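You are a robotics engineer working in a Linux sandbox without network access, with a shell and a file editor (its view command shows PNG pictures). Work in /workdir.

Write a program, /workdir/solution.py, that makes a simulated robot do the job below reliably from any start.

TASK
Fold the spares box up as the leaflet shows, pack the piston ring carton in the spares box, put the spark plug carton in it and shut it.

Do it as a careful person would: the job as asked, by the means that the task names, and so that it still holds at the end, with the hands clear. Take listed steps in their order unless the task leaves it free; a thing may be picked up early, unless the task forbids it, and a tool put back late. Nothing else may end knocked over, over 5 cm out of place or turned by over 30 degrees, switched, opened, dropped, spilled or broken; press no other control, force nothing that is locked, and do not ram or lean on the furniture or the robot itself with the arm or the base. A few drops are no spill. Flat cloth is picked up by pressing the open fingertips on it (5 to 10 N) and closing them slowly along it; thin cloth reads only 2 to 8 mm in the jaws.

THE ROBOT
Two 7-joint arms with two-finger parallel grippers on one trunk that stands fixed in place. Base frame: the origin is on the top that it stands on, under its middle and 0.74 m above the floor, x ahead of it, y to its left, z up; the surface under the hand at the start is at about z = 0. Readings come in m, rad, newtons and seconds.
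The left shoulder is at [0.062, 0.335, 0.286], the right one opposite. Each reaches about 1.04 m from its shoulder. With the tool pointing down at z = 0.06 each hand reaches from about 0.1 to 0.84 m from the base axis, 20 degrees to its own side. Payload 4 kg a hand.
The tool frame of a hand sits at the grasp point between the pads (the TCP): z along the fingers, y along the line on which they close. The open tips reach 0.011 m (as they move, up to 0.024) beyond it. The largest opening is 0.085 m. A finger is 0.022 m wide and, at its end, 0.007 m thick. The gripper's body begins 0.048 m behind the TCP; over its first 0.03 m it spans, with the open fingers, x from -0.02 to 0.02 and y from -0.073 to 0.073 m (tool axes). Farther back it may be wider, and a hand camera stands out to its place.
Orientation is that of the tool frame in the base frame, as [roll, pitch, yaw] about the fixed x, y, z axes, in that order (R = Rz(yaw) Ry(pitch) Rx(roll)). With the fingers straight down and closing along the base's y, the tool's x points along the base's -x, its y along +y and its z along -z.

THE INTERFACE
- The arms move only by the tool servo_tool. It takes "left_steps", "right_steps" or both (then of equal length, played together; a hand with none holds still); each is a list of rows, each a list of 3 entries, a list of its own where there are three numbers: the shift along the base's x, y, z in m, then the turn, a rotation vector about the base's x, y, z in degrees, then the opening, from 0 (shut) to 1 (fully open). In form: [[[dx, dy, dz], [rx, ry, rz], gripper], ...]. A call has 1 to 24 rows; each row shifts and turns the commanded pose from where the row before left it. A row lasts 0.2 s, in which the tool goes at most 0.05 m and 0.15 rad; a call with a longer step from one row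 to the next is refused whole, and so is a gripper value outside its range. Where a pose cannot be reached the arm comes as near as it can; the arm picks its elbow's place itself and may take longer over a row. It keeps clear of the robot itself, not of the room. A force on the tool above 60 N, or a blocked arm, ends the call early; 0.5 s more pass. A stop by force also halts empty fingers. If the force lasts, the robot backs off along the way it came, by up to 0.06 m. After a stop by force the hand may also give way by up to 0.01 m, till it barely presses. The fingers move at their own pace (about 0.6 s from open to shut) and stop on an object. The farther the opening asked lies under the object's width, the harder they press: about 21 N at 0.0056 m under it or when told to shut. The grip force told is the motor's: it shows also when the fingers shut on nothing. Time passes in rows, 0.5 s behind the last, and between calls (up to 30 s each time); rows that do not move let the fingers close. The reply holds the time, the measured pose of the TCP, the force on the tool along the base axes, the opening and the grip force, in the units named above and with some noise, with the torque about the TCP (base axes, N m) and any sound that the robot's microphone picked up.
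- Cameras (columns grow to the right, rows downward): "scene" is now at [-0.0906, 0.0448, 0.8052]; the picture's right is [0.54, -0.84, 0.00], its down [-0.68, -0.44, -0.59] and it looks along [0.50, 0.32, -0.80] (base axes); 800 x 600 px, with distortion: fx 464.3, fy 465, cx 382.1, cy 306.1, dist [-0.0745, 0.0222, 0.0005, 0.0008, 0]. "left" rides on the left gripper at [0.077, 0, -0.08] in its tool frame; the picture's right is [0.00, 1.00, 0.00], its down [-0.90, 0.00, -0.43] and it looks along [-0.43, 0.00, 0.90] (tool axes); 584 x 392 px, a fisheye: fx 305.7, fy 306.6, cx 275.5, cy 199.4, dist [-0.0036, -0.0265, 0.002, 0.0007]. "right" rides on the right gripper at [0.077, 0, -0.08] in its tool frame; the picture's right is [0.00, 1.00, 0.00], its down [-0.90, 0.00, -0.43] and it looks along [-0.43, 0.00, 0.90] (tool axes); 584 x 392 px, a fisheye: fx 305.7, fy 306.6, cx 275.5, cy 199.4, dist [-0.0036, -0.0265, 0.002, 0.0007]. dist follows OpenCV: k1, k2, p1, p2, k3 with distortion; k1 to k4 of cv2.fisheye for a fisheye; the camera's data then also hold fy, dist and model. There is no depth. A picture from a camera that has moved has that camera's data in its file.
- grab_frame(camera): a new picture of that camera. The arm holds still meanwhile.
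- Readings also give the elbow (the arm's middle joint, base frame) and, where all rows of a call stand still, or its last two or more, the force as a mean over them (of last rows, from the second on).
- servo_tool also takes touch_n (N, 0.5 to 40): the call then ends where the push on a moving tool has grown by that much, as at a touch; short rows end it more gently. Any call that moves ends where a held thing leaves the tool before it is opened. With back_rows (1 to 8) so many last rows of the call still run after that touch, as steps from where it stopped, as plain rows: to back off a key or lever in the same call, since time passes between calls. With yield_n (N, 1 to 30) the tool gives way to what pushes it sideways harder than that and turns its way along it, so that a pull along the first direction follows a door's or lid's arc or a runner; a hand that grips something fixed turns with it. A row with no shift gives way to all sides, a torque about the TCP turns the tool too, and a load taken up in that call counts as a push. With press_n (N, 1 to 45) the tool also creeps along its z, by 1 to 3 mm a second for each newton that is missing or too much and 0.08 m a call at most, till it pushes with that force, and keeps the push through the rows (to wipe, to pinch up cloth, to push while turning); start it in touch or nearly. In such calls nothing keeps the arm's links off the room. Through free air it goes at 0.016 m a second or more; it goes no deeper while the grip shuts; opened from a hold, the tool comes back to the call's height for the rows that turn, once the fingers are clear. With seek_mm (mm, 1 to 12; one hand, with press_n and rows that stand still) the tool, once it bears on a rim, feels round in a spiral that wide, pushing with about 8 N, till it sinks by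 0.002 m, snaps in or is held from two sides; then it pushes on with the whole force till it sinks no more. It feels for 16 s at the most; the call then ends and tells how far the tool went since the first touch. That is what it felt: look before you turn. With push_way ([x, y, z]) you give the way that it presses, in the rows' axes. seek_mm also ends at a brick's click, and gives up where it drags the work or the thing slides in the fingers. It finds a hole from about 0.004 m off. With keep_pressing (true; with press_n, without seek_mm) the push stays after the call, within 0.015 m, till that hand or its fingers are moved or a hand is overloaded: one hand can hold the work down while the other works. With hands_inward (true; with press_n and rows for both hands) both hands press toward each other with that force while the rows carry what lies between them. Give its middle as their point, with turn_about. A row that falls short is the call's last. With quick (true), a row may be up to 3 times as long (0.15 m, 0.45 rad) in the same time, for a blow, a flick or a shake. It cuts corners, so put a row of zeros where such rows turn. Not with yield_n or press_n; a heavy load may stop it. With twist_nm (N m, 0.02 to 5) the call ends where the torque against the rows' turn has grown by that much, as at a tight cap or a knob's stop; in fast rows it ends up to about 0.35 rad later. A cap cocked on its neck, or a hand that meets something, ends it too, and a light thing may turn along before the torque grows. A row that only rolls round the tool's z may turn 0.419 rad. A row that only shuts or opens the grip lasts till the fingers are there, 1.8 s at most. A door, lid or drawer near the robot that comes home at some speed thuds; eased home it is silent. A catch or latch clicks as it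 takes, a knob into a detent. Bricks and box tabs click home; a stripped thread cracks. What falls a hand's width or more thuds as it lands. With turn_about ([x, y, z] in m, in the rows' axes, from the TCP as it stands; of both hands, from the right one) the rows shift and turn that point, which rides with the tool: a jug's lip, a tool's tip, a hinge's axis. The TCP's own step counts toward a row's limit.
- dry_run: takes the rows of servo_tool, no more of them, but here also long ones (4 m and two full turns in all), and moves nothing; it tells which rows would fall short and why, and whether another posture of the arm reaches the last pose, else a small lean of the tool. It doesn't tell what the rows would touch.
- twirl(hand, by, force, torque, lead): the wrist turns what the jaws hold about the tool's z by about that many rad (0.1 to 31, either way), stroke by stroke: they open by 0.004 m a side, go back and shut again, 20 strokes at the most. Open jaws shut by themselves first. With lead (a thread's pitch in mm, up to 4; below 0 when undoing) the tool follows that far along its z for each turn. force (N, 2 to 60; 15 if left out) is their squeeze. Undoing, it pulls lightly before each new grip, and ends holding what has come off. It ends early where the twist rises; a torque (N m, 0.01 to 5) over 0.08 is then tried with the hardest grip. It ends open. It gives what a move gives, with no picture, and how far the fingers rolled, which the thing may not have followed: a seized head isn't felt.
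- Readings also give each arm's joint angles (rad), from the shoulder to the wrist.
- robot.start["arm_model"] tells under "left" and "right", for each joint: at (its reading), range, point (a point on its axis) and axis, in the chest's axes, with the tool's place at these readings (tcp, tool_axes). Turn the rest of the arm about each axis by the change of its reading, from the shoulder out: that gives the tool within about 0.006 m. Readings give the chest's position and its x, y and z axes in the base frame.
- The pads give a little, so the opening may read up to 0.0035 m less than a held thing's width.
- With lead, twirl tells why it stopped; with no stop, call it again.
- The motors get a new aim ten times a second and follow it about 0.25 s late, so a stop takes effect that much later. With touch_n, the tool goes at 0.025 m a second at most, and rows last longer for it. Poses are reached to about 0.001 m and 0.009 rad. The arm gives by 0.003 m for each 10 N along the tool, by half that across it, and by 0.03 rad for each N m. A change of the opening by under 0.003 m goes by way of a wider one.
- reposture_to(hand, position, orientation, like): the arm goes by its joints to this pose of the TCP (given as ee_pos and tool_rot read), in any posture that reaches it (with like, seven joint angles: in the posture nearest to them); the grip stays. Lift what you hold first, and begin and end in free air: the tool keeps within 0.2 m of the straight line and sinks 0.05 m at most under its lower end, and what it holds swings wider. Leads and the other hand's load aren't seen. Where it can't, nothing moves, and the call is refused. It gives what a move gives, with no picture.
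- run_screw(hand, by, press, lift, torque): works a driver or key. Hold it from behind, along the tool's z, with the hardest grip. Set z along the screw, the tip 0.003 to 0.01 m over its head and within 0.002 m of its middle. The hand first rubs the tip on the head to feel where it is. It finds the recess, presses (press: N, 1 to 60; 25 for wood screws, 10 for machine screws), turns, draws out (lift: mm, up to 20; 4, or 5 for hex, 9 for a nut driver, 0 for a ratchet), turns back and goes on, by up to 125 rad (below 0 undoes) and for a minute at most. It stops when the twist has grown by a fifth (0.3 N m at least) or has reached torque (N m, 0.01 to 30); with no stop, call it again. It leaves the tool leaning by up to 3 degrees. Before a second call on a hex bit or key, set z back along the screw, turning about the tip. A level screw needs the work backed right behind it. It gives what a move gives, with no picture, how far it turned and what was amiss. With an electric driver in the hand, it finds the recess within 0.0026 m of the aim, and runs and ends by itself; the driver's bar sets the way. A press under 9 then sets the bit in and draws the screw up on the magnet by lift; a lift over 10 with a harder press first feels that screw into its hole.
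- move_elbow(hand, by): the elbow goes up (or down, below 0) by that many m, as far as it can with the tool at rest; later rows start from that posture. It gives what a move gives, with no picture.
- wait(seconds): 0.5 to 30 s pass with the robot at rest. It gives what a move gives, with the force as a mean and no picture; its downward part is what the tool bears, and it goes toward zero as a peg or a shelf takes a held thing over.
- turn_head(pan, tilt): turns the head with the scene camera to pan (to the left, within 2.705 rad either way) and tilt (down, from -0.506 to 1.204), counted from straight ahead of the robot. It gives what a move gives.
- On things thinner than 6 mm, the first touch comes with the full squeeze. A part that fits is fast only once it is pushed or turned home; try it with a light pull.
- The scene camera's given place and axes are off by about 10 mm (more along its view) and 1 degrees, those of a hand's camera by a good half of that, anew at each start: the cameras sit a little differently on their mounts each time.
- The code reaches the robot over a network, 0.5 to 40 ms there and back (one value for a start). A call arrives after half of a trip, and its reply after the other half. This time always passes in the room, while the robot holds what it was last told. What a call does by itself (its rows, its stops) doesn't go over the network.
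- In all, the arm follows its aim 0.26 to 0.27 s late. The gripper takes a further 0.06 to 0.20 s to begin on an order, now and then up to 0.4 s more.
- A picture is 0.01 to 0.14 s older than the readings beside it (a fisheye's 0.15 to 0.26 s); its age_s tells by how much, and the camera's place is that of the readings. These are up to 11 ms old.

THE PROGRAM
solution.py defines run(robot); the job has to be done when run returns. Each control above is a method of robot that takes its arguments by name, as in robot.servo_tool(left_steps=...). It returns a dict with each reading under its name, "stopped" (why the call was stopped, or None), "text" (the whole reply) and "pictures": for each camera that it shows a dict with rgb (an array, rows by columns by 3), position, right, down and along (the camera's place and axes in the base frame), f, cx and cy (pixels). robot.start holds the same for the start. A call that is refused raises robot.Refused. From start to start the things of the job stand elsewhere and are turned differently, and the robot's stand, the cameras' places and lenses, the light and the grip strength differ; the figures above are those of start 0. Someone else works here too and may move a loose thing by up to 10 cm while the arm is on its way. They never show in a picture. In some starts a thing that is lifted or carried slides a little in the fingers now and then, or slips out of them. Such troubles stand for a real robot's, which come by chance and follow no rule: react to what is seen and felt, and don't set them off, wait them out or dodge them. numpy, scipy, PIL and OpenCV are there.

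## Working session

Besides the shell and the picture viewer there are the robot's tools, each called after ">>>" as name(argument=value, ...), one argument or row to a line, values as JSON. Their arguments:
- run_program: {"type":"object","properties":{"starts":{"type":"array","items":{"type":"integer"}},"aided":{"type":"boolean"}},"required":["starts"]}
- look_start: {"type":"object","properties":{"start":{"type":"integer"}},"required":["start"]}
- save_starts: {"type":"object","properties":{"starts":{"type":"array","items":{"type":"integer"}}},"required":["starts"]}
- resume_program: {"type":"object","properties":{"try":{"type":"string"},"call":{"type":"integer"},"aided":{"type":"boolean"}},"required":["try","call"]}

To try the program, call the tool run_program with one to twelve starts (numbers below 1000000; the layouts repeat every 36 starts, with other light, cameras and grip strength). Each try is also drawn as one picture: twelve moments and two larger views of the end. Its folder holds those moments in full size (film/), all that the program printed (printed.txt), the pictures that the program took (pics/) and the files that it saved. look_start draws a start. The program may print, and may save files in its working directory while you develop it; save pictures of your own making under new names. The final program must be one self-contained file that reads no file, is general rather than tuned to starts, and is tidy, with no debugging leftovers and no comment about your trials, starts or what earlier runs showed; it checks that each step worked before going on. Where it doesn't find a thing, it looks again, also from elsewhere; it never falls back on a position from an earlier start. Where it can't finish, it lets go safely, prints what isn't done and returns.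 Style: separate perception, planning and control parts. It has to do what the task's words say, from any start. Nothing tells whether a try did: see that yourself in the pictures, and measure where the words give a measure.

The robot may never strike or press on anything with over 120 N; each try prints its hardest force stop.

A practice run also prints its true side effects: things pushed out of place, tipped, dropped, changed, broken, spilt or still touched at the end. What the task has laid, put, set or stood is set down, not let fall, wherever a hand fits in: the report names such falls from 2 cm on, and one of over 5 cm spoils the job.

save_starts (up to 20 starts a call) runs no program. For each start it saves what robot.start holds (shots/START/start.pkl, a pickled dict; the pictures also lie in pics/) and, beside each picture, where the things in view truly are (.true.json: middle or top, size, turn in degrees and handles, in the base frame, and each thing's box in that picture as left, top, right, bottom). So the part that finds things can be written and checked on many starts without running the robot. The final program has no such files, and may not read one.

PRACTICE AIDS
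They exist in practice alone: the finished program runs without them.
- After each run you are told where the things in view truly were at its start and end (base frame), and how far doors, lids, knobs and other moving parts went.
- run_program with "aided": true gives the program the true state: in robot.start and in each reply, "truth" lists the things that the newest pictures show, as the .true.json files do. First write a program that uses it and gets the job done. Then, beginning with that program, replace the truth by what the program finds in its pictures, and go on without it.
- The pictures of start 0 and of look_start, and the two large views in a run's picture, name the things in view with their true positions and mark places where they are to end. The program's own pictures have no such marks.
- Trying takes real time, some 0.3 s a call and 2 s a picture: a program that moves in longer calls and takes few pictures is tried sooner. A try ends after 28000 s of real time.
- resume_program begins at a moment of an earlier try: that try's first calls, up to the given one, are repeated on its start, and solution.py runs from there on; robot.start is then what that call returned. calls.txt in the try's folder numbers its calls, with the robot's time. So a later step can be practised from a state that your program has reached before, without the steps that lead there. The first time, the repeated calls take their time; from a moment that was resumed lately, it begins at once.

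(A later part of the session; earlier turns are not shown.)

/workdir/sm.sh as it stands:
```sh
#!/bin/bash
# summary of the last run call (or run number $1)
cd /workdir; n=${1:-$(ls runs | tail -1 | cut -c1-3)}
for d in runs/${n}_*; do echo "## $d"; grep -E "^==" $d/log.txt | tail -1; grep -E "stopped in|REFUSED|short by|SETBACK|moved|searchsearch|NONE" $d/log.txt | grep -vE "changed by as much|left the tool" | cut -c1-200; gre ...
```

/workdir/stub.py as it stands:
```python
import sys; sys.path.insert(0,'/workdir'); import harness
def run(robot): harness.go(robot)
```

```bash
cd /workdir; ./sm.sh 069 | cut -c1-150; cp -r src src_069; cp solution.py stub.py; cp core.py solution.py; ls runs/069_start7
```

```text
## runs/069_start1
== tidying up 861s fw=90 wt=81 iw=98 bw=88 lid=93 fl=87 fs=89 ffe=90 fbe=89 fwi=90 ns=90 nfe=90 nbe=89 nwi=91
## runs/069_start10
== tidying up 852s fw=90 wt=81 iw=98 bw=88 lid=92 fl=88 fs=89 ffe=90 fbe=89 fwi=89 ns=90 nfe=90 nbe=89 nwi=91
## runs/069_start11
== tidying up 863s fw=90 wt=81 iw=98 bw=87 lid=91 fl=88 fs=90 ffe=90 fbe=90 fwi=88 ns=89 nfe=90 nbe=90 nwi=91
  SETBACK the spark plug carton slipped out of the fingers
   moved piston ring carton [0.528 0.245 0.012] [0.53  0.241 0.012] -46.0 tilt 0
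   moved spark plug carton [0.483 0.203 0.014] [0.485 0.199 0.014] -46.0 tilt 0
## runs/069_start12
== tidying up 812s fw=90 wt=81 iw=98 bw=88 lid=93 fl=87 fs=89 ffe=90 fbe=89 fwi=89 ns=89 nfe=90 nbe=90 nwi=90
## runs/069_start13
== tidying up 827s fw=90 wt=81 iw=98 bw=87 lid=91 fl=88 fs=89 ffe=90 fbe=89 fwi=90 ns=89 nfe=90 nbe=90 nwi=90
   moved spark plug carton [0.697 0.143 0.011] [0.633 0.115 0.011] 156.0 tilt 0
  SETBACK the fingers missed the spark plug carton
## runs/069_start14
== tidying up 764s fw=90 wt=81 iw=98 bw=88 lid=92 fl=87 fs=90 ffe=90 fbe=89 fwi=89 ns=89 nfe=90 nbe=90 nwi=90
## runs/069_start16
== tidying up 776s fw=90 wt=81 iw=98 bw=88 lid=92 fl=88 fs=90 ffe=90 fbe=90 fwi=88 ns=90 nfe=90 nbe=89 nwi=90
## runs/069_start22
== tidying up 846s fw=90 wt=81 iw=98 bw=88 lid=92 fl=88 fs=90 ffe=90 fbe=89 fwi=89 ns=89 nfe=90 nbe=90 nwi=91
   moved piston ring carton [0.451 0.102 0.009] [0.505 0.122 0.009] 66.0 tilt 0
   moved piston ring carton [0.505 0.121 0.009] [0.496 0.125 0.009] 66.0 tilt 0
  SETBACK the fingers missed the piston ring carton
   moved piston ring carton [0.496 0.125 0.009] [0.485 0.124 0.009] 66.0 tilt 0
## runs/069_start3
== tidying up 817s fw=90 wt=81 iw=98 bw=88 lid=92 fl=87 fs=89 ffe=90 fbe=89 fwi=89 ns=89 nfe=90 nbe=90 nwi=90
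## runs/069_start5
== tidying up 774s fw=90 wt=81 iw=98 bw=88 lid=92 fl=88 fs=90 ffe=90 fbe=89 fwi=90 ns=89 nfe=90 nbe=90 nwi=92
## runs/069_start6
== tidying up 799s fw=90 wt=81 iw=98 bw=88 lid=93 fl=87 fs=89 ffe=90 fbe=89 fwi=88 ns=89 nfe=90 nbe=90 nwi=90
## runs/069_start7
== tidying up 980s fw=90 wt=81 iw=98 bw=87 lid=92 fl=88 fs=90 ffe=90 fbe=90 fwi=90 ns=89 nfe=90 nbe=90 nwi=91
   moved piston ring carton [0.583 0.316 0.009] [0.537 0.384 0.009] 41.0 tilt 0
  SETBACK the fingers missed the piston ring carton
  SETBACK the finger did not get behind the front wall
calls.txt
film
film.png
log.txt
pics
printed.txt
q.txt
solution.py
stages.pkl
v001_scene.pkl
v007_left.pkl
v009_left.pkl
v012_left.pkl
v014_left.pkl
v016_left.pkl
v018_left.pkl
v020_left.pkl
v022_left.pkl
v030_left.pkl
v033_left.pkl
v035_left.pkl
v037_left.pkl
v039_left.pkl
v049_left.pkl
v052_left.pkl
v054_left.pkl
v057_left.pkl
v068_left.pkl
v079_left.pkl
v093_left.pkl
v095_left.pkl
v102_left.pkl
v109_left.pkl
v122_left.pkl
v128_left.pkl
v145_left.pkl
v152_left.pkl
v170_left.pkl
v175_left.pkl
v198_left.pkl
v203_left.pkl
v236_left.pkl
v238_left.pkl
v244_left.pkl
v253_left.pkl
v266_left.pkl
v276_left.pkl
v282_left.pkl
v289_left.pkl
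v300_left.pkl
v310_left.pkl
v322_left.pkl
v330_left.pkl
v343_left.pkl
v347_left.pkl
v352_left.pkl
v357_left.pkl
v359_left.pkl
v364_left.pkl
v369_left.pkl
v388_left.pkl
```

>>> run_program(
  starts=[1080,1098,1099,1100,1103,1104,1105,1106,1109,1110,1112,1114],
)

```text
start 1080: the program ran to its end; ended at 738 s after 324 calls; force stops 0; side effects: none; picture: runs/070_start1080/film.png
truly, at the start (base frame, m): spares box middle [0.318, 0.411, 0.002], turned 68.0 degrees; piston ring carton middle [0.61, 0.103, 0.009], turned -83.0 degrees; spares box inside top [0.317, 0.412, 0.003], turned 68.0 degrees; spark plug carton middle [0.525, 0.25, 0.011], turned 131.0 degrees; spares box right side middle [0.361, 0.515, 0.002], turned to -0.0 degrees (shut 90.0, open 0.0); spares box right front ear middle [0.451, 0.479, 0.002], turned to -0.0 degrees (shut 90.0, open 0.0); box leaflet middle [0.221, 0.069, 0.133], turned 145.0 degrees; spares box right back ear middle [0.271, 0.552, 0.002], turned to 0.0 degrees (shut 90.0, open 0.0); spares box front wall middle [0.409, 0.375, 0.002], turned to -0.0 degrees (shut 90.0, open 0.0); spares box wall top middle [0.435, 0.364, 0.002], turned to -0.0 degrees (shut 90.0, open 0.0); pebble middle [0.52, 0.029, 0.002], turned -175.0 degrees; spares box right lid wing middle [0.178, 0.578, 0.002], turned to 0.0 degrees (shut 90.0, open 0.0); sweet wrapper middle [0.514, 0.006, 0.0], its own corners [[0.527, 0.023, 0.0], [0.492, 0.004, 0.0], [0.5, -0.012, 0.0], [0.535, 0.007, 0.0]], 100% lying open; spares box back wall middle [0.228, 0.448, 0.002], turned to -0.0 degrees (shut 90.0, open 0.0); spares box inner wall middle [0.462, 0.353, 0.002], turned to -0.0 degrees (shut 90.0, open 0.0); spares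 box left front ear middle [0.367, 0.271, 0.002], turned to -0.0 degrees (shut 90.0, open 0.0)
truly, at the end (base frame, m): spares box middle [0.516, 0.225, 0.002], turned 45.0 degrees; sweet wrapper middle [0.514, 0.006, 0.0], its own corners [[0.527, 0.023, 0.0], [0.492, 0.004, 0.0], [0.5, -0.012, 0.0], [0.535, 0.007, 0.0]], 100% lying open; pebble middle [0.52, 0.029, 0.002], turned -175.0 degrees; spares box back wall middle [0.465, 0.276, 0.027], turned to 87.4 degrees (shut 90.0, open 0.0); spares box lid middle [0.511, 0.23, 0.054], turned to 91.6 degrees (shut 90.0, open 0.0); spares box left back ear middle [0.427, 0.232, 0.027], turned to 89.5 degrees (shut 90.0, open 0.0); spares box wall top middle [0.565, 0.176, 0.053], turned to 80.7 degrees (shut 90.0, open 0.0); spares box left lid wing middle [0.456, 0.17, 0.034], turned to 91.0 degrees (shut 90.0, open 0.0); spares box front wall middle [0.567, 0.174, 0.027], turned to 89.5 degrees (shut 90.0, open 0.0); spares box inner wall middle [0.562, 0.179, 0.028], turned to 98.4 degrees (shut 90.0, open 0.0); spares box left side middle [0.455, 0.163, 0.027], turned to 89.2 degrees (shut 90.0, open 0.0); spares box lid flap middle [0.559, 0.182, 0.034], turned to 88.0 degrees (shut 90.0, open 0.0); spares box right lid wing middle [0.572, 0.286, 0.034], turned to 87.9 degrees (shut 90.0, open 0.0); fallen leaf middle [0.785, 0.035, 0.002], turned 18.0 degrees; spares box right side middle [0.577, 0.286, 0.027], turned to 89.7 degrees (shut 90.0, open 0.0); fallen leaf middle [0.768, 0.144, 0.002], turned 100.0 degrees
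truly, parts that move: spares box right side turns from 90 (shut) to 0 (open) degrees: -0 at the start, -0 to 144.6 on the way, 89.7 at the end; spares box right front ear turns from 90 (shut) to 0 (open) degrees: -0 at the start, -23.5 to 169.6 on the way, 89.6 at the end; spares box right back ear turns from 90 (shut) to 0 (open) degrees: 0 at the start, -23.5 to 167.7 on the way, 89.4 at the end; spares box front wall turns from 90 (shut) to 0 (open) degrees: -0 at the start, -0 to 90.6 on the way, 89.5 at the end; spares box wall top turns from 90 (shut) to 0 (open) degrees: -0 at the start, -0 to 97.6 on the way, 80.7 at the end; spares box right lid wing turns from 90 (shut) to 0 (open) degrees: 0 at the start, 0 to 148.4 on the way, 87.9 at the end; spares box back wall turns from 90 (shut) to 0 (open) degrees: -0 at the start, -0.4 to 90.5 on the way, 87.4 at the end; spares box inner wall turns from 90 (shut) to 0 (open) degrees: -0 at the start, -0.2 to 109.3 on the way, 98.4 at the end
The spares box is folded, packed and shut.

start 1098: the program ran to its end; ended at 718 s after 316 calls; force stops 0; side effects: none; picture: runs/070_start1098/film.png
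truly, at the start (base frame, m): spares box middle [0.348, 0.381, 0.002], turned 36.0 degrees; piston ring carton middle [0.58, 0.123, 0.009], turned 114.0 degrees; spares box inside top [0.347, 0.382, 0.003], turned 36.0 degrees; spark plug carton middle [0.626, 0.226, 0.011], turned -42.0 degrees; solvent bottle middle [0.587, -0.544, 0.099], turned 135.0 degrees; spares box right back ear middle [0.383, 0.525, 0.002], turned to 0.0 degrees (shut 90.0, open 0.0); spares box right side middle [0.439, 0.447, 0.002], turned to -0.0 degrees (shut 90.0, open 0.0); spares box right lid wing middle [0.318, 0.596, 0.002], turned to 0.0 degrees (shut 90.0, open 0.0); wash pan middle [0.75, -0.382, 0.051], turned 135.0 degrees; spares box back wall middle [0.292, 0.46, 0.002], turned to -0.0 degrees (shut 90.0, open 0.0); spares box right front ear middle [0.496, 0.367, 0.002], turned to -0.0 degrees (shut 90.0, open 0.0); spares box lid middle [0.238, 0.534, 0.002], turned to 0.0 degrees (shut 90.0, open 0.0); spares box front wall middle [0.405, 0.302, 0.002], turned to -0.0 degrees (shut 90.0, open 0.0); spares box wall top middle [0.422, 0.279, 0.002], turned to -0.0 degrees (shut 90.0, open 0.0); spares box lid flap middle [0.187, 0.605, 0.002], turned to 0.0 degrees (shut 90.0, open 0.0); spares box left back ear middle [0.201, 0.394, 0.002], turned to 0.0 degrees (shut 90.0, open 0.0)
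truly, at the end (base frame, m): spares box middle [0.518, 0.224, 0.002], turned 45.0 degrees; sweet wrapper middle [0.514, 0.006, 0.0], its own corners [[0.527, 0.023, 0.0], [0.492, 0.004, 0.0], [0.5, -0.012, 0.0], [0.535, 0.007, 0.0]], 100% lying open; pebble middle [0.52, 0.029, 0.002], turned -175.0 degrees; spares box back wall middle [0.467, 0.275, 0.027], turned to 87.4 degrees (shut 90.0, open 0.0); spares box lid middle [0.513, 0.229, 0.053], turned to 91.7 degrees (shut 90.0, open 0.0); spares box left back ear middle [0.429, 0.231, 0.027], turned to 89.5 degrees (shut 90.0, open 0.0); spares box wall top middle [0.566, 0.175, 0.053], turned to 80.7 degrees (shut 90.0, open 0.0); spares box left lid wing middle [0.457, 0.169, 0.034], turned to 90.8 degrees (shut 90.0, open 0.0); spares box front wall middle [0.569, 0.172, 0.027], turned to 89.5 degrees (shut 90.0, open 0.0); spares box inner wall middle [0.564, 0.177, 0.028], turned to 98.4 degrees (shut 90.0, open 0.0); spares box lid flap middle [0.56, 0.181, 0.033], turned to 87.9 degrees (shut 90.0, open 0.0); spares box left side middle [0.456, 0.163, 0.027], turned to 89.2 degrees (shut 90.0, open 0.0); spares box right lid wing middle [0.574, 0.284, 0.034], turned to 87.9 degrees (shut 90.0, open 0.0); fallen leaf middle [0.785, 0.035, 0.002], turned 18.0 degrees; spares box right side middle [0.58, 0.284, 0.027], turned to 89.6 degrees (shut 90.0, open 0.0); fallen leaf middle [0.768, 0.144, 0.002], turned 100.0 degrees
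truly, parts that move: spares box right back ear turns from 90 (shut) to 0 (open) degrees: 0 at the start, -21.5 to 168.3 on the way, 89.4 at the end; spares box right side turns from 90 (shut) to 0 (open) degrees: -0 at the start, -0 to 143.9 on the way, 89.6 at the end; spares box right lid wing turns from 90 (shut) to 0 (open) degrees: 0 at the start, 0 to 148.4 on the way, 87.9 at the end; spares box back wall turns from 90 (shut) to 0 (open) degrees: -0 at the start, -0.3 to 90.5 on the way, 87.4 at the end; spares box right front ear turns from 90 (shut) to 0 (open) degrees: -0 at the start, -21.6 to 169.4 on the way, 89.6 at the end; spares box lid turns from 90 (shut) to 0 (open) degrees: 0 at the start, -0.5 to 91.7 on the way, 91.7 at the end; spares box front wall turns from 90 (shut) to 0 (open) degrees: -0 at the start, -0 to 90.7 on the way, 89.5 at the end; spares box wall top turns from 90 (shut) to 0 (open) degrees: -0 at the start, -0 to 97.1 on the way, 80.7 at the end
The spares box is folded, packed and shut.

start 1099: the program ran to its end; ended at 700 s after 304 calls; force stops 0; side effects: none; picture: runs/070_start1099/film.png
truly, at the start (base frame, m): spares box middle [0.359, 0.358, 0.002], turned 31.0 degrees; piston ring carton middle [0.569, 0.193, 0.009], turned -172.0 degrees; spares box inside top [0.358, 0.36, 0.003], turned 31.0 degrees; spark plug carton middle [0.66, 0.149, 0.011], turned 16.0 degrees; box leaflet middle [0.221, 0.075, 0.133], turned 141.0 degrees; spares box right back ear middle [0.406, 0.499, 0.002], turned to 0.0 degrees (shut 90.0, open 0.0); pebble middle [0.52, 0.029, 0.002], turned -175.0 degrees; sweet wrapper middle [0.514, 0.006, 0.0], its own corners [[0.527, 0.023, 0.0], [0.492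, 0.004, 0.0], [0.5, -0.012, 0.0], [0.535, 0.007, 0.0]], 100% lying open; spares box right lid wing middle [0.348, 0.575, 0.002], turned to 0.0 degrees (shut 90.0, open 0.0); spares box left front ear middle [0.312, 0.217, 0.002], turned to -0.0 degrees (shut 90.0, open 0.0); spares box right side middle [0.456, 0.415, 0.002], turned to -0.0 degrees (shut 90.0, open 0.0); spares box inner wall middle [0.438, 0.225, 0.002], turned to -0.0 degrees (shut 90.0, open 0.0); spares box wall top middle [0.423, 0.25, 0.002], turned to -0.0 degrees (shut 90.0, open 0.0); spares box front wall middle [0.409, 0.275, 0.002], turned to -0.0 degrees (shut 90.0, open 0.0); spares box back wall middle [0.31, 0.442, 0.002], turned to -0.0 degrees (shut 90.0, open 0.0); spares box lid middle [0.263, 0.521, 0.002], turned to 0.0 degrees (shut 90.0, open 0.0)
truly, at the end (base frame, m): sweet wrapper middle [0.514, 0.006, 0.0], its own corners [[0.527, 0.023, 0.0], [0.492, 0.004, 0.0], [0.5, -0.012, 0.0], [0.535, 0.007, 0.0]], 100% lying open; pebble middle [0.52, 0.029, 0.002], turned -175.0 degrees; spares box back wall middle [0.464, 0.276, 0.027], turned to 87.5 degrees (shut 90.0, open 0.0); spares box left back ear middle [0.426, 0.232, 0.027], turned to 89.6 degrees (shut 90.0, open 0.0); spares box lid middle [0.51, 0.23, 0.053], turned to 92.3 degrees (shut 90.0, open 0.0); spares box wall top middle [0.564, 0.176, 0.053], turned to 80.9 degrees (shut 90.0, open 0.0); spares box left lid wing middle [0.455, 0.17, 0.034], turned to 90.9 degrees (shut 90.0, open 0.0); spares box front wall middle [0.566, 0.174, 0.027], turned to 89.5 degrees (shut 90.0, open 0.0); spares box left side middle [0.454, 0.163, 0.027], turned to 89.2 degrees (shut 90.0, open 0.0); spares box inner wall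 middle [0.561, 0.179, 0.028], turned to 98.2 degrees (shut 90.0, open 0.0); spares box right lid wing middle [0.571, 0.286, 0.034], turned to 89.7 degrees (shut 90.0, open 0.0); spares box lid flap middle [0.558, 0.182, 0.032], turned to 87.4 degrees (shut 90.0, open 0.0); fallen leaf middle [0.785, 0.035, 0.002], turned 18.0 degrees; spares box right side middle [0.577, 0.286, 0.027], turned to 89.8 degrees (shut 90.0, open 0.0); fallen leaf middle [0.768, 0.144, 0.002], turned 100.0 degrees; box leaflet middle [0.221, 0.075, 0.133], turned 141.0 degrees
truly, parts that move: spares box right back ear turns from 90 (shut) to 0 (open) degrees: 0 at the start, -22.3 to 170.4 on the way, 89.4 at the end; spares box right lid wing turns from 90 (shut) to 0 (open) degrees: 0 at the start, 0 to 152.4 on the way, 89.7 at the end; spares box left front ear turns from 90 (shut) to 0 (open) degrees: -0 at the start, -24.6 to 166.1 on the way, 89.6 at the end; spares box right side turns from 90 (shut) to 0 (open) degrees: -0 at the start, -0 to 144.2 on the way, 89.8 at the end; spares box inner wall turns from 90 (shut) to 0 (open) degrees: -0 at the start, -1.2 to 109.6 on the way, 98.2 at the end; spares box wall top turns from 90 (shut) to 0 (open) degrees: -0 at the start, -0 to 97.8 on the way, 80.9 at the end; spares box front wall turns from 90 (shut) to 0 (open) degrees: -0 at the start, -0 to 90.7 on the way, 89.5 at the end; spares box back wall turns from 90 (shut) to 0 (open) degrees: -0 at the start, -0.1 to 90.5 on the way, 87.5 at the end
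The spares box is folded, packed and shut.

start 1100: the program ran to its end; ended at 671 s after 288 calls; force stops 0; side effects: none; picture: runs/070_start1100/film.png
truly, at the start (base frame, m): spares box middle [0.312, 0.337, 0.002], turned 43.0 degrees; piston ring carton middle [0.569, 0.016, 0.009], turned -179.0 degrees; spares box inside top [0.311, 0.338, 0.003], turned 43.0 degrees; spark plug carton middle [0.684, 0.119, 0.011], turned -40.0 degrees; bottle cap middle [0.587, -0.615, 0.194], turned 135.0 degrees; solvent bottle middle [0.587, -0.615, 0.099], turned 135.0 degrees; spares box right back ear middle [0.328, 0.484, 0.002], turned to 0.0 degrees (shut 90.0, open 0.0); wash pan middle [0.75, -0.453, 0.051], turned 135.0 degrees; spares box right side middle [0.394, 0.413, 0.002], turned to -0.0 degrees (shut 90.0, open 0.0); spares box right lid wing middle [0.256, 0.547, 0.002], turned to 0.0 degrees (shut 90.0, open 0.0); spares box right front ear middle [0.46, 0.342, 0.002], turned to -0.0 degrees (shut 90.0, open 0.0); spares box back wall middle [0.246, 0.409, 0.002], turned to -0.0 degrees (shut 90.0, open 0.0); spares box lid middle [0.183, 0.476, 0.002], turned to 0.0 degrees (shut 90.0, open 0.0); spares box lid flap middle [0.124, 0.54, 0.002], turned to 0.0 degrees (shut 90.0, open 0.0); clean cotton waste middle [0.846, -0.296, 0.016]
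truly, at the end (base frame, m): spares box middle [0.516, 0.225, 0.002], turned 45.0 degrees; spares box inside top [0.514, 0.226, 0.003], turned 45.0 degrees; pebble middle [0.52, -0.042, 0.002], turned -175.0 degrees; sweet wrapper middle [0.514, -0.065, 0.0], its own corners [[0.527, -0.048, 0.0], [0.492, -0.067, 0.0], [0.5, -0.082, 0.0], [0.535, -0.064, 0.0]], 100% lying open; spares box back wall middle [0.464, 0.277, 0.027], turned to 87.5 degrees (shut 90.0, open 0.0); spares box lid middle [0.51, 0.23, 0.053], turned to 92.2 degrees (shut 90.0, open 0.0); spares box left back ear middle [0.426, 0.233, 0.027], turned to 89.4 degrees (shut 90.0, open 0.0); spares box wall top middle [0.564, 0.176, 0.053], turned to 81.0 degrees (shut 90.0, open 0.0); spares box left lid wing middle [0.455, 0.17, 0.034], turned to 90.7 degrees (shut 90.0, open 0.0); fallen leaf middle [0.785, -0.036, 0.002], turned 18.0 degrees; spares box front wall middle [0.566, 0.174, 0.027], turned to 89.5 degrees (shut 90.0, open 0.0); spares box left side middle [0.454, 0.164, 0.027], turned to 89.2 degrees (shut 90.0, open 0.0); spares box right lid wing middle [0.571, 0.286, 0.034], turned to 88.1 degrees (shut 90.0, open 0.0); spares box inner wall middle [0.561, 0.179, 0.028], turned to 98.1 degrees (shut 90.0, open 0.0); spares box lid flap middle [0.558, 0.182, 0.032], turned to 87.5 degrees (shut 90.0, open 0.0); fallen leaf middle [0.768, 0.073, 0.002], turned 100.0 degrees
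truly, parts that move: spares box right back ear turns from 90 (shut) to 0 (open) degrees: 0 at the start, -23.5 to 165.3 on the way, 89.4 at the end; spares box right side turns from 90 (shut) to 0 (open) degrees: -0 at the start, -0 to 144.6 on the way, 89.6 at the end; spares box right lid wing turns from 90 (shut) to 0 (open) degrees: 0 at the start, 0 to 149.7 on the way, 88.1 at the end; spares box right front ear turns from 90 (shut) to 0 (open) degrees: -0 at the start, -23.6 to 168.4 on the way, 89.6 at the end; spares box back wall turns from 90 (shut) to 0 (open) degrees: -0 at the start, -0.1 to 90.5 on the way, 87.5 at the end; spares box lid turns from 90 (shut) to 0 (open) degrees: 0 at the start, -0.5 to 92.2 on the way, 92.2 at the end; spares box lid flap turns from 90 (shut) to 0 (open) degrees: 0 at the start, 0 to 106.8 on the way, 87.5 at the end; spares box front wall turns from 90 (shut) to 0 (open) degrees: -0 at the start, -0 to 90.6 on the way, 89.5 at the end
The spares box is folded, packed and shut.

start 1103: the program ran to its end; ended at 698 s after 305 calls; force stops 0; side effects: none; picture: runs/070_start1103/film.png
truly, at the start (base frame, m): spares box middle [0.321, 0.431, 0.002], turned 51.0 degrees; piston ring carton middle [0.661, 0.17, 0.009], turned -29.0 degrees; spares box inside top [0.32, 0.433, 0.003], turned 51.0 degrees; spark plug carton middle [0.576, 0.144, 0.011], turned 155.0 degrees; bottle cap middle [0.622, -0.509, 0.194], turned 135.0 degrees; solvent bottle middle [0.622, -0.509, 0.099], turned 135.0 degrees; spares box right side middle [0.392, 0.518, 0.002], turned to -0.0 degrees (shut 90.0, open 0.0); spares box right back ear middle [0.317, 0.579, 0.002], turned to 0.0 degrees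 (shut 90.0, open 0.0); spares box right front ear middle [0.467, 0.457, 0.002], turned to -0.0 degrees (shut 90.0, open 0.0); spares box back wall middle [0.246, 0.493, 0.002], turned to -0.0 degrees (shut 90.0, open 0.0); spares box right lid wing middle [0.236, 0.631, 0.002], turned to 0.0 degrees (shut 90.0, open 0.0); wash pan middle [0.785, -0.346, 0.051], turned 135.0 degrees; spares box front wall middle [0.397, 0.37, 0.002], turned to -0.0 degrees (shut 90.0, open 0.0); spares box wall top middle [0.419, 0.352, 0.002], turned to -0.0 degrees (shut 90.0, open 0.0); spares box lid middle [0.174, 0.551, 0.002], turned to 0.0 degrees (shut 90.0, open 0.0); spares box inner wall middle [0.441, 0.334, 0.002], turned to -0.0 degrees (shut 90.0, open 0.0)
truly, at the end (base frame, m): spares box middle [0.514, 0.225, 0.002], turned 45.0 degrees; sweet wrapper middle [0.549, 0.041, 0.0], its own corners [[0.562, 0.058, 0.0], [0.527, 0.039, 0.0], [0.536, 0.024, 0.0], [0.571, 0.042, 0.0]], 100% lying open; pebble middle [0.555, 0.064, 0.002], turned -175.0 degrees; spares box back wall middle [0.462, 0.276, 0.027], turned to 87.4 degrees (shut 90.0, open 0.0); spares box lid middle [0.509, 0.23, 0.054], turned to 91.2 degrees (shut 90.0, open 0.0); spares box left back ear middle [0.424, 0.232, 0.027], turned to 89.5 degrees (shut 90.0, open 0.0); spares box wall top middle [0.563, 0.177, 0.053], turned to 81.0 degrees (shut 90.0, open 0.0); spares box left lid wing middle [0.454, 0.169, 0.035], turned to 90.4 degrees (shut 90.0, open 0.0); spares box front wall middle [0.565, 0.174, 0.027], turned to 89.5 degrees (shut 90.0, open 0.0); spares box right lid wing middle [0.569, 0.286, 0.035], turned to 88.2 degrees (shut 90.0, open 0.0); spares box left side middle [0.453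, 0.163, 0.027], turned to 89.1 degrees (shut 90.0, open 0.0); spares box lid flap middle [0.557, 0.182, 0.035], turned to 88.3 degrees (shut 90.0, open 0.0); spares box inner wall middle [0.56, 0.179, 0.028], turned to 98.1 degrees (shut 90.0, open 0.0); spares box right side middle [0.575, 0.286, 0.027], turned to 89.1 degrees (shut 90.0, open 0.0); fallen leaf middle [0.82, 0.07, 0.002], turned 18.0 degrees; box leaflet middle [0.261, 0.037, 0.133], turned 140.0 degrees
truly, parts that move: spares box right side turns from 90 (shut) to 0 (open) degrees: -0 at the start, -0 to 144.3 on the way, 89.1 at the end; spares box right back ear turns from 90 (shut) to 0 (open) degrees: 0 at the start, -22.4 to 166.9 on the way, 89.4 at the end; spares box right front ear turns from 90 (shut) to 0 (open) degrees: -0 at the start, -22.4 to 164.3 on the way, 89.6 at the end; spares box back wall turns from 90 (shut) to 0 (open) degrees: -0 at the start, -0.2 to 90.5 on the way, 87.4 at the end; spares box right lid wing turns from 90 (shut) to 0 (open) degrees: 0 at the start, 0 to 148.9 on the way, 88.2 at the end; spares box front wall turns from 90 (shut) to 0 (open) degrees: -0 at the start, -0.1 to 90.7 on the way, 89.5 at the end; spares box wall top turns from 90 (shut) to 0 (open) degrees: -0 at the start, -0 to 97.9 on the way, 81 at the end; spares box lid turns from 90 (shut) to 0 (open) degrees: 0 at the start, -0.6 to 91.2 on the way, 91.2 at the end
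The spares box is folded, packed and shut.

start 1104: the program ran to its end; ended at 702 s after 301 calls; force stops 0; side effects: none; picture: runs/070_start1104/film.png
truly, at the start (base frame, m): spares box middle [0.365, 0.353, 0.002], turned 25.0 degrees; piston ring carton middle [0.565, 0.106, 0.009], turned 68.0 degrees; spares box inside top [0.365, 0.355, 0.003], turned 25.0 degrees; spark plug carton middle [0.68, 0.232, 0.011], turned 68.0 degrees; box leaflet middle [0.22, 0.083, 0.133], turned 130.0 degrees; pebble middle [0.52, 0.029, 0.002], turned -175.0 degrees; sweet wrapper middle [0.514, 0.006, 0.0], its own corners [[0.527, 0.023, 0.0], [0.492, 0.004, 0.0], [0.5, -0.012, 0.0], [0.535, 0.007, 0.0]], 100% lying open; spares box right back ear middle [0.426, 0.488, 0.002], turned to 0.0 degrees (shut 90.0, open 0.0); spares box right lid wing middle [0.376, 0.57, 0.002], turned to 0.0 degrees (shut 90.0, open 0.0); spares box back wall middle [0.324, 0.441, 0.002], turned to -0.0 degrees (shut 90.0, open 0.0); spares box inner wall middle [0.431, 0.213, 0.002], turned to -0.0 degrees (shut 90.0, open 0.0); spares box right side middle [0.467, 0.401, 0.002], turned to -0.0 degrees (shut 90.0, open 0.0); spares box lid middle [0.285, 0.525, 0.002], turned to 0.0 degrees (shut 90.0, open 0.0); spares box left front ear middle [0.305, 0.217, 0.002], turned to -0.0 degrees (shut 90.0, open 0.0); spares box wall top middle [0.419, 0.239, 0.002], turned to -0.0 degrees (shut 90.0, open 0.0); spares box front wall middle [0.406, 0.265, 0.002], turned to -0.0 degrees (shut 90.0, open 0.0)
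truly, at the end (base frame, m): spares box middle [0.515, 0.223, 0.002], turned 45.0 degrees; sweet wrapper middle [0.514, 0.006, 0.0], its own corners [[0.527, 0.023, 0.0], [0.492, 0.004, 0.0], [0.5, -0.012, 0.0], [0.535, 0.007, 0.0]], 100% lying open; pebble middle [0.52, 0.029, 0.002], turned -175.0 degrees; spares box back wall middle [0.464, 0.275, 0.027], turned to 87.5 degrees (shut 90.0, open 0.0); spares box lid middle [0.51, 0.228, 0.053], turned to 91.8 degrees (shut 90.0, open 0.0); spares box left back ear middle [0.425, 0.231, 0.027], turned to 89.6 degrees (shut 90.0, open 0.0); spares box wall top middle [0.563, 0.174, 0.053], turned to 81.2 degrees (shut 90.0, open 0.0); spares box left lid wing middle [0.454, 0.169, 0.034], turned to 90.8 degrees (shut 90.0, open 0.0); spares box front wall middle [0.565, 0.172, 0.027], turned to 89.5 degrees (shut 90.0, open 0.0); spares box inner wall middle [0.56, 0.177, 0.028], turned to 97.9 degrees (shut 90.0, open 0.0); spares box lid flap middle [0.557, 0.18, 0.033], turned to 87.8 degrees (shut 90.0, open 0.0); spares box right lid wing middle [0.571, 0.284, 0.034], turned to 89.2 degrees (shut 90.0, open 0.0); fallen leaf middle [0.785, 0.035, 0.002], turned 18.0 degrees; spares box left side middle [0.453, 0.162, 0.027], turned to 89.2 degrees (shut 90.0, open 0.0); spares box right side middle [0.576, 0.284, 0.027], turned to 89.5 degrees (shut 90.0, open 0.0); fallen leaf middle [0.768, 0.144, 0.002], turned 100.0 degrees
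truly, parts that move: spares box right back ear turns from 90 (shut) to 0 (open) degrees: 0 at the start, -21.9 to 167.6 on the way, 89.4 at the end; spares box right lid wing turns from 90 (shut) to 0 (open) degrees: 0 at the start, 0 to 151.4 on the way, 89.2 at the end; spares box back wall turns from 90 (shut) to 0 (open) degrees: -0 at the start, -0.1 to 90.5 on the way, 87.5 at the end; spares box inner wall turns from 90 (shut) to 0 (open) degrees: -0 at the start, -0.4 to 107.9 on the way, 97.9 at the end; spares box right side turns from 90 (shut) to 0 (open) degrees: -0 at the start, -0 to 144.1 on the way, 89.5 at the end; spares box lid turns from 90 (shut) to 0 (open) degrees: 0 at the start, -0.6 to 91.8 on the way, 91.8 at the end; spares box left front ear turns from 90 (shut) to 0 (open) degrees: -0 at the start, -24 to 166.2 on the way, 89.6 at the end; spares box wall top turns from 90 (shut) to 0 (open) degrees: -0 at the start, -0 to 97.8 on the way, 81.2 at the end
The spares box is folded, packed and shut.

start 1105: the program ran to its end; ended at 697 s after 303 calls; force stops 0; side effects: none; picture: runs/070_start1105/film.png
truly, at the start (base frame, m): spares box middle [0.328, 0.418, 0.002], turned 16.0 degrees; piston ring carton middle [0.66, 0.117, 0.009], turned -111.0 degrees; spares box inside top [0.327, 0.42, 0.003], turned 16.0 degrees; spark plug carton middle [0.52, 0.26, 0.011], turned -144.0 degrees; bottle cap middle [0.587, -0.474, 0.194], turned 135.0 degrees; solvent bottle middle [0.587, -0.474, 0.099], turned 135.0 degrees; spares box right side middle [0.436, 0.449, 0.002], turned to -0.0 degrees (shut 90.0, open 0.0); spares box right back ear middle [0.409, 0.542, 0.002], turned to 0.0 degrees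 (shut 90.0, open 0.0); spares box right front ear middle [0.462, 0.356, 0.002], turned to -0.0 degrees (shut 90.0, open 0.0); spares box back wall middle [0.301, 0.512, 0.002], turned to -0.0 degrees (shut 90.0, open 0.0); spares box front wall middle [0.355, 0.325, 0.002], turned to -0.0 degrees (shut 90.0, open 0.0); spares box right lid wing middle [0.372, 0.631, 0.002], turned to 0.0 degrees (shut 90.0, open 0.0); spares box wall top middle [0.363, 0.297, 0.002], turned to -0.0 degrees (shut 90.0, open 0.0); spares box inner wall middle [0.371, 0.27, 0.002], turned to -0.0 degrees (shut 90.0, open 0.0); spares box lid middle [0.275, 0.6, 0.002], turned to 0.0 degrees (shut 90.0, open 0.0); wash pan middle [0.75, -0.311, 0.051], turned 135.0 degrees
truly, at the end (base frame, m): spares box middle [0.516, 0.226, 0.002], turned 45.0 degrees; spares box inside top [0.515, 0.227, 0.003], turned 45.0 degrees; spares box back wall middle [0.465, 0.278, 0.027], turned to 87.5 degrees (shut 90.0, open 0.0); sweet wrapper middle [0.514, 0.076, 0.0], its own corners [[0.527, 0.094, 0.0], [0.492, 0.075, 0.0], [0.5, 0.059, 0.0], [0.535, 0.078, 0.0]], 100% lying open; spares box lid middle [0.511, 0.231, 0.053], turned to 92.4 degrees (shut 90.0, open 0.0); pebble middle [0.52, 0.099, 0.002], turned -175.0 degrees; spares box wall top middle [0.565, 0.178, 0.053], turned to 81.0 degrees (shut 90.0, open 0.0); spares box left lid wing middle [0.456, 0.171, 0.033], turned to 90.9 degrees (shut 90.0, open 0.0); spares box front wall middle [0.567, 0.175, 0.027], turned to 89.5 degrees (shut 90.0, open 0.0); spares box left side middle [0.455, 0.165, 0.027], turned to 89.4 degrees (shut 90.0, open 0.0); spares box right lid wing middle [0.572, 0.287, 0.033], turned to 88.0 degrees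 (shut 90.0, open 0.0); spares box inner wall middle [0.562, 0.18, 0.028], turned to 98.1 degrees (shut 90.0, open 0.0); spares box lid flap middle [0.559, 0.184, 0.032], turned to 87.2 degrees (shut 90.0, open 0.0); spares box right side middle [0.578, 0.287, 0.027], turned to 89.8 degrees (shut 90.0, open 0.0); fallen leaf middle [0.785, 0.106, 0.002], turned 18.0 degrees; clean cotton waste middle [0.846, -0.155, 0.016]
truly, parts that move: spares box right side turns from 90 (shut) to 0 (open) degrees: -0 at the start, -0 to 144.3 on the way, 89.8 at the end; spares box right back ear turns from 90 (shut) to 0 (open) degrees: 0 at the start, -22.5 to 165.2 on the way, 89.5 at the end; spares box right front ear turns from 90 (shut) to 0 (open) degrees: -0 at the start, -22.5 to 167.1 on the way, 89.6 at the end; spares box back wall turns from 90 (shut) to 0 (open) degrees: -0 at the start, -0.1 to 90.5 on the way, 87.5 at the end; spares box front wall turns from 90 (shut) to 0 (open) degrees: -0 at the start, -0 to 90.7 on the way, 89.5 at the end; spares box right lid wing turns from 90 (shut) to 0 (open) degrees: 0 at the start, 0 to 149.5 on the way, 88 at the end; spares box wall top turns from 90 (shut) to 0 (open) degrees: -0 at the start, -0 to 97.2 on the way, 81 at the end; spares box inner wall turns from 90 (shut) to 0 (open) degrees: -0 at the start, -0.3 to 109.3 on the way, 98.1 at the end
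The spares box is folded, packed and shut.

start 1106: the program ran to its end; ended at 737 s after 322 calls; force stops 0; side effects: none; picture: runs/070_start1106/film.png
truly, at the start (base frame, m): spares box middle [0.354, 0.386, 0.002], turned 30.0 degrees; piston ring carton middle [0.62, 0.275, 0.009], turned 38.0 degrees; spares box inside top [0.353, 0.387, 0.003], turned 30.0 degrees; spark plug carton middle [0.589, 0.18, 0.011], turned -52.0 degrees; box leaflet middle [0.223, 0.089, 0.133], turned 126.0 degrees; spares box right back ear middle [0.402, 0.526, 0.002], turned to 0.0 degrees (shut 90.0, open 0.0); spares box right lid wing middle [0.344, 0.603, 0.002], turned to 0.0 degrees (shut 90.0, open 0.0); spares box right side middle [0.451, 0.443, 0.002], turned to -0.0 degrees (shut 90.0, open 0.0); sweet wrapper middle [0.514, 0.006, 0.0], its own corners [[0.527, 0.023, 0.0], [0.492, 0.004, 0.0], [0.5, -0.012, 0.0], [0.535, 0.007, 0.0]], 100% lying open; pebble middle [0.52, 0.029, 0.002], turned -175.0 degrees; spares box lid middle [0.259, 0.549, 0.002], turned to 0.0 degrees (shut 90.0, open 0.0); spares box back wall middle [0.305, 0.47, 0.002], turned to -0.0 degrees (shut 90.0, open 0.0); spares box lid flap middle [0.214, 0.625, 0.002], turned to 0.0 degrees (shut 90.0, open 0.0); spares box right front ear middle [0.5, 0.359, 0.002], turned to -0.0 degrees (shut 90.0, open 0.0); spares box left front ear middle [0.307, 0.245, 0.002], turned to -0.0 degrees (shut 90.0, open 0.0); spares box inner wall middle [0.432, 0.253, 0.002], turned to -0.0 degrees (shut 90.0, open 0.0)
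truly, at the end (base frame, m): spares box middle [0.514, 0.223, 0.002], turned 45.0 degrees; spares box inside top [0.513, 0.224, 0.003], turned 45.0 degrees; sweet wrapper middle [0.514, 0.006, 0.0], its own corners [[0.527, 0.023, 0.0], [0.492, 0.004, 0.0], [0.5, -0.012, 0.0], [0.535, 0.007, 0.0]], 100% lying open; pebble middle [0.52, 0.029, 0.002], turned -175.0 degrees; spares box back wall middle [0.463, 0.274, 0.027], turned to 87.5 degrees (shut 90.0, open 0.0); spares box left back ear middle [0.424, 0.23, 0.027], turned to 89.5 degrees (shut 90.0, open 0.0); spares box lid middle [0.509, 0.228, 0.053], turned to 92.3 degrees (shut 90.0, open 0.0); spares box wall top middle [0.562, 0.174, 0.053], turned to 81.9 degrees (shut 90.0, open 0.0); spares box left lid wing middle [0.453, 0.168, 0.033], turned to 90.7 degrees (shut 90.0, open 0.0); spares box front wall middle [0.565, 0.172, 0.027], turned to 89.5 degrees (shut 90.0, open 0.0); spares box inner wall middle [0.56, 0.177, 0.028], turned to 97.3 degrees (shut 90.0, open 0.0); spares box lid flap middle [0.556, 0.18, 0.032], turned to 87.3 degrees (shut 90.0, open 0.0); spares box left side middle [0.452, 0.162, 0.027], turned to 89.3 degrees (shut 90.0, open 0.0); spares box right lid wing middle [0.57, 0.284, 0.033], turned to 88.7 degrees (shut 90.0, open 0.0); fallen leaf middle [0.785, 0.035, 0.002], turned 18.0 degrees; spares box right side middle [0.575, 0.284, 0.027], turned to 89.7 degrees (shut 90.0, open 0.0)
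truly, parts that move: spares box right back ear turns from 90 (shut) to 0 (open) degrees: 0 at the start, -27.7 to 169.7 on the way, 89.4 at the end; spares box right lid wing turns from 90 (shut) to 0 (open) degrees: 0 at the start, 0 to 150.7 on the way, 88.7 at the end; spares box right side turns from 90 (shut) to 0 (open) degrees: -0 at the start, -0 to 146.2 on the way, 89.7 at the end; spares box lid turns from 90 (shut) to 0 (open) degrees: 0 at the start, -0.4 to 92.3 on the way, 92.3 at the end; spares box back wall turns from 90 (shut) to 0 (open) degrees: -0 at the start, -0.2 to 90.5 on the way, 87.5 at the end; spares box lid flap turns from 90 (shut) to 0 (open) degrees: 0 at the start, 0 to 106.9 on the way, 87.3 at the end; spares box right front ear turns from 90 (shut) to 0 (open) degrees: -0 at the start, -27.7 to 168.2 on the way, 89.6 at the end; spares box left front ear turns from 90 (shut) to 0 (open) degrees: -0 at the start, -21.5 to 166.9 on the way, 89.6 at the end
The spares box is folded, packed and shut.

start 1109: the program ran to its end; ended at 718 s after 315 calls; force stops 0; side effects: none; picture: runs/070_start1109/film.png
truly, at the start (base frame, m): spares box middle [0.369, 0.339, 0.002], turned 22.0 degrees; piston ring carton middle [0.597, 0.048, 0.009], turned 60.0 degrees; spares box inside top [0.369, 0.341, 0.003], turned 22.0 degrees; spark plug carton middle [0.569, 0.159, 0.011], turned -82.0 degrees; box leaflet middle [0.212, 0.057, 0.133], turned 131.0 degrees; spares box inner wall middle [0.428, 0.196, 0.002], turned to -0.0 degrees (shut 90.0, open 0.0); pebble middle [0.52, -0.042, 0.002], turned -175.0 degrees; spares box left front ear middle [0.303, 0.206, 0.002], turned to -0.0 degrees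 (shut 90.0, open 0.0); spares box wall top middle [0.417, 0.222, 0.002], turned to -0.0 degrees (shut 90.0, open 0.0); sweet wrapper middle [0.514, -0.065, 0.0], its own corners [[0.527, -0.048, 0.0], [0.492, -0.067, 0.0], [0.5, -0.082, 0.0], [0.535, -0.064, 0.0]], 100% lying open; spares box right back ear middle [0.436, 0.471, 0.002], turned to 0.0 degrees (shut 90.0, open 0.0); spares box right side middle [0.473, 0.382, 0.002], turned to -0.0 degrees (shut 90.0, open 0.0); spares box front wall middle [0.406, 0.249, 0.002], turned to -0.0 degrees (shut 90.0, open 0.0); spares box back wall middle [0.332, 0.429, 0.002], turned to -0.0 degrees (shut 90.0, open 0.0); spares box right lid wing middle [0.39, 0.555, 0.002], turned to 0.0 degrees (shut 90.0, open 0.0); spares box right front ear middle [0.51, 0.292, 0.002], turned to -0.0 degrees (shut 90.0, open 0.0)
truly, at the end (base frame, m): spares box inside top [0.51, 0.227, 0.003], turned 45.0 degrees; pebble middle [0.52, -0.042, 0.002], turned -175.0 degrees; sweet wrapper middle [0.514, -0.065, 0.0], its own corners [[0.527, -0.048, 0.0], [0.492, -0.067, 0.0], [0.5, -0.082, 0.0], [0.535, -0.064, 0.0]], 100% lying open; spares box back wall middle [0.459, 0.278, 0.027], turned to 87.5 degrees (shut 90.0, open 0.0); spares box lid middle [0.506, 0.231, 0.053], turned to 92.1 degrees (shut 90.0, open 0.0); spares box wall top middle [0.559, 0.178, 0.053], turned to 81.3 degrees (shut 90.0, open 0.0); fallen leaf middle [0.785, -0.036, 0.002], turned 18.0 degrees; spares box left lid wing middle [0.45, 0.171, 0.034], turned to 90.1 degrees (shut 90.0, open 0.0); spares box front wall middle [0.562, 0.175, 0.027], turned to 89.5 degrees (shut 90.0, open 0.0); spares box left side middle [0.45, 0.165, 0.027], turned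 to 89.9 degrees (shut 90.0, open 0.0); spares box right lid wing middle [0.566, 0.287, 0.034], turned to 89.1 degrees (shut 90.0, open 0.0); spares box inner wall middle [0.557, 0.18, 0.028], turned to 97.8 degrees (shut 90.0, open 0.0); spares box lid flap middle [0.553, 0.183, 0.033], turned to 87.6 degrees (shut 90.0, open 0.0); fallen leaf middle [0.768, 0.073, 0.002], turned 100.0 degrees; spares box right side middle [0.572, 0.287, 0.027], turned to 89.7 degrees (shut 90.0, open 0.0); box leaflet middle [0.212, 0.057, 0.133], turned 131.0 degrees
truly, parts that move: spares box inner wall turns from 90 (shut) to 0 (open) degrees: -0 at the start, -0.4 to 108.9 on the way, 97.8 at the end; spares box left front ear turns from 90 (shut) to 0 (open) degrees: -0 at the start, -26.1 to 166.4 on the way, 89.6 at the end; spares box wall top turns from 90 (shut) to 0 (open) degrees: -0 at the start, -0 to 97.9 on the way, 81.3 at the end; spares box right back ear turns from 90 (shut) to 0 (open) degrees: 0 at the start, -23.2 to 169 on the way, 89.4 at the end; spares box right side turns from 90 (shut) to 0 (open) degrees: -0 at the start, -0 to 144.5 on the way, 89.7 at the end; spares box front wall turns from 90 (shut) to 0 (open) degrees: -0 at the start, -0 to 90.8 on the way, 89.5 at the end; spares box back wall turns from 90 (shut) to 0 (open) degrees: -0 at the start, -0.1 to 90.5 on the way, 87.5 at the end; spares box right lid wing turns from 90 (shut) to 0 (open) degrees: 0 at the start, 0 to 151.8 on the way, 89.1 at the end
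The spares box is folded, packed and shut.

start 1110: the program ran to its end; ended at 729 s after 318 calls; force stops 0; side effects: none; picture: runs/070_start1110/film.png
truly, at the start (base frame, m): spares box middle [0.385, 0.372, 0.002], turned 10.0 degrees; piston ring carton middle [0.621, 0.177, 0.009], turned 28.0 degrees; spares box inside top [0.385, 0.373, 0.003], turned 10.0 degrees; spark plug carton middle [0.635, 0.292, 0.011], turned 162.0 degrees; spares box right lid wing middle [0.452, 0.579, 0.002], turned to 0.0 degrees (shut 90.0, open 0.0); spares box lid middle [0.353, 0.558, 0.002], turned to -0.0 degrees (shut 90.0, open 0.0); spares box right back ear middle [0.479, 0.486, 0.002], turned to 0.0 degrees (shut 90.0, open 0.0); box leaflet middle [0.213, 0.085, 0.133], turned 127.0 degrees; spares box lid flap middle [0.338, 0.644, 0.002], turned to 0.0 degrees (shut 90.0, open 0.0); spares box back wall middle [0.368, 0.468, 0.002], turned to -0.0 degrees (shut 90.0, open 0.0); spares box left lid wing middle [0.252, 0.544, 0.002], turned to 0.0 degrees (shut 90.0, open 0.0); spares box right side middle [0.495, 0.391, 0.002], turned to -0.0 degrees (shut 90.0, open 0.0); pebble middle [0.52, 0.029, 0.002], turned -175.0 degrees; sweet wrapper middle [0.514, 0.006, 0.0], its own corners [[0.527, 0.023, 0.0], [0.492, 0.004, 0.0], [0.5, -0.012, 0.0], [0.535, 0.007, 0.0]], 100% lying open; spares box left back ear middle [0.258, 0.448, 0.002], turned to 0.0 degrees (shut 90.0, open 0.0); spares box inner wall middle [0.411, 0.219, 0.002], turned to 0.0 degrees (shut 90.0, open 0.0)
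truly, at the end (base frame, m): spares box inside top [0.513, 0.227, 0.003], turned 45.0 degrees; sweet wrapper middle [0.514, 0.006, 0.0], its own corners [[0.527, 0.023, 0.0], [0.492, 0.004, 0.0], [0.5, -0.012, 0.0], [0.535, 0.007, 0.0]], 100% lying open; pebble middle [0.52, 0.029, 0.002], turned -175.0 degrees; spares box back wall middle [0.464, 0.278, 0.027], turned to 87.5 degrees (shut 90.0, open 0.0); spares box left back ear middle [0.425, 0.234, 0.027], turned to 89.5 degrees (shut 90.0, open 0.0); spares box lid middle [0.51, 0.231, 0.053], turned to 92.2 degrees (shut 90.0, open 0.0); spares box wall top middle [0.563, 0.177, 0.053], turned to 81.0 degrees (shut 90.0, open 0.0); spares box left lid wing middle [0.454, 0.171, 0.034], turned to 90.9 degrees (shut 90.0, open 0.0); spares box front wall middle [0.565, 0.175, 0.027], turned to 89.5 degrees (shut 90.0, open 0.0); spares box left side middle [0.453, 0.165, 0.027], turned to 89.2 degrees (shut 90.0, open 0.0); spares box right lid wing middle [0.571, 0.287, 0.034], turned to 88.0 degrees (shut 90.0, open 0.0); fallen leaf middle [0.785, 0.035, 0.002], turned 18.0 degrees; spares box inner wall middle [0.56, 0.18, 0.028], turned to 98.1 degrees (shut 90.0, open 0.0); spares box lid flap middle [0.557, 0.183, 0.032], turned to 87.4 degrees (shut 90.0, open 0.0); spares box right side middle [0.576, 0.287, 0.027], turned to 89.4 degrees (shut 90.0, open 0.0); spares box right front ear middle [0.604, 0.218, 0.027], turned to 89.6 degrees (shut 90.0, open 0.0)
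truly, parts that move: spares box right lid wing turns from 90 (shut) to 0 (open) degrees: 0 at the start, 0 to 148.9 on the way, 88 at the end; spares box lid turns from 90 (shut) to 0 (open) degrees: -0 at the start, -0.5 to 92.2 on the way, 92.2 at the end; spares box right back ear turns from 90 (shut) to 0 (open) degrees: 0 at the start, -19.8 to 167.5 on the way, 89.4 at the end; spares box lid flap turns from 90 (shut) to 0 (open) degrees: 0 at the start, -0.1 to 105.2 on the way, 87.4 at the end; spares box back wall turns from 90 (shut) to 0 (open) degrees: -0 at the start, -0.2 to 90.5 on the way, 87.5 at the end; spares box left lid wing turns from 90 (shut) to 0 (open) degrees: 0 at the start, 0 to 155.1 on the way, 90.9 at the end; spares box right side turns from 90 (shut) to 0 (open) degrees: -0 at the start, -0 to 143.3 on the way, 89.4 at the end; spares box left back ear turns from 90 (shut) to 0 (open) degrees: 0 at the start, -27 to 170.4 on the way, 89.5 at the end
The spares box is folded, packed and shut.

start 1112: the program ran to its end; ended at 838 s after 362 calls; force stops 0; side effects: none; picture: runs/070_start1112/film.png
truly, at the start (base frame, m): spares box middle [0.305, 0.411, 0.002], turned 24.0 degrees; piston ring carton middle [0.442, 0.145, 0.009], turned -24.0 degrees; spares box inside top [0.305, 0.413, 0.003], turned 24.0 degrees; spark plug carton middle [0.517, 0.08, 0.011], turned 35.0 degrees; spares box right back ear middle [0.368, 0.545, 0.002], turned to 0.0 degrees (shut 90.0, open 0.0); box leaflet middle [0.202, 0.077, 0.133], turned 132.0 degrees; spares box right side middle [0.408, 0.457, 0.002], turned to -0.0 degrees (shut 90.0, open 0.0); spares box right lid wing middle [0.319, 0.628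, 0.002], turned to 0.0 degrees (shut 90.0, open 0.0); pebble middle [0.485, -0.007, 0.002], turned -175.0 degrees; sweet wrapper middle [0.478, -0.03, 0.0], its own corners [[0.492, -0.012, 0.0], [0.456, -0.031, 0.0], [0.465, -0.047, 0.0], [0.5, -0.028, 0.0]], 100% lying open; spares box right front ear middle [0.447, 0.368, 0.002], turned to -0.0 degrees (shut 90.0, open 0.0); spares box back wall middle [0.266, 0.5, 0.002], turned to -0.0 degrees (shut 90.0, open 0.0); spares box lid middle [0.228, 0.584, 0.002], turned to -0.0 degrees (shut 90.0, open 0.0); spares box front wall middle [0.345, 0.322, 0.002], turned to -0.0 degrees (shut 90.0, open 0.0); spares box lid flap middle [0.193, 0.664, 0.002], turned to 0.0 degrees (shut 90.0, open 0.0); spares box inner wall middle [0.368, 0.27, 0.002], turned to 0.0 degrees (shut 90.0, open 0.0)
truly, at the end (base frame, m): spares box middle [0.513, 0.222, 0.002], turned 46.0 degrees; pebble middle [0.485, -0.007, 0.002], turned -175.0 degrees; sweet wrapper middle [0.478, -0.03, 0.0], its own corners [[0.492, -0.012, 0.0], [0.456, -0.031, 0.0], [0.465, -0.047, 0.0], [0.5, -0.028, 0.0]], 100% lying open; spares box back wall middle [0.461, 0.273, 0.027], turned to 87.5 degrees (shut 90.0, open 0.0); spares box lid middle [0.508, 0.227, 0.053], turned to 92.0 degrees (shut 90.0, open 0.0); spares box left back ear middle [0.423, 0.228, 0.027], turned to 89.5 degrees (shut 90.0, open 0.0); fallen leaf middle [0.749, 0.0, 0.002], turned 18.0 degrees; spares box wall top middle [0.562, 0.174, 0.053], turned to 81.0 degrees (shut 90.0, open 0.0); spares box left lid wing middle [0.453, 0.167, 0.034], turned to 92.5 degrees (shut 90.0, open 0.0); spares box front wall middle [0.564, 0.172, 0.027], turned to 89.5 degrees (shut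 90.0, open 0.0); spares box inner wall middle [0.559, 0.177, 0.028], turned to 98.1 degrees (shut 90.0, open 0.0); spares box left side middle [0.452, 0.16, 0.027], turned to 89.2 degrees (shut 90.0, open 0.0); spares box right lid wing middle [0.568, 0.284, 0.034], turned to 88.2 degrees (shut 90.0, open 0.0); spares box lid flap middle [0.556, 0.18, 0.033], turned to 87.7 degrees (shut 90.0, open 0.0); fallen leaf middle [0.733, 0.108, 0.002], turned 100.0 degrees; spares box right side middle [0.573, 0.284, 0.027], turned to 89.5 degrees (shut 90.0, open 0.0)
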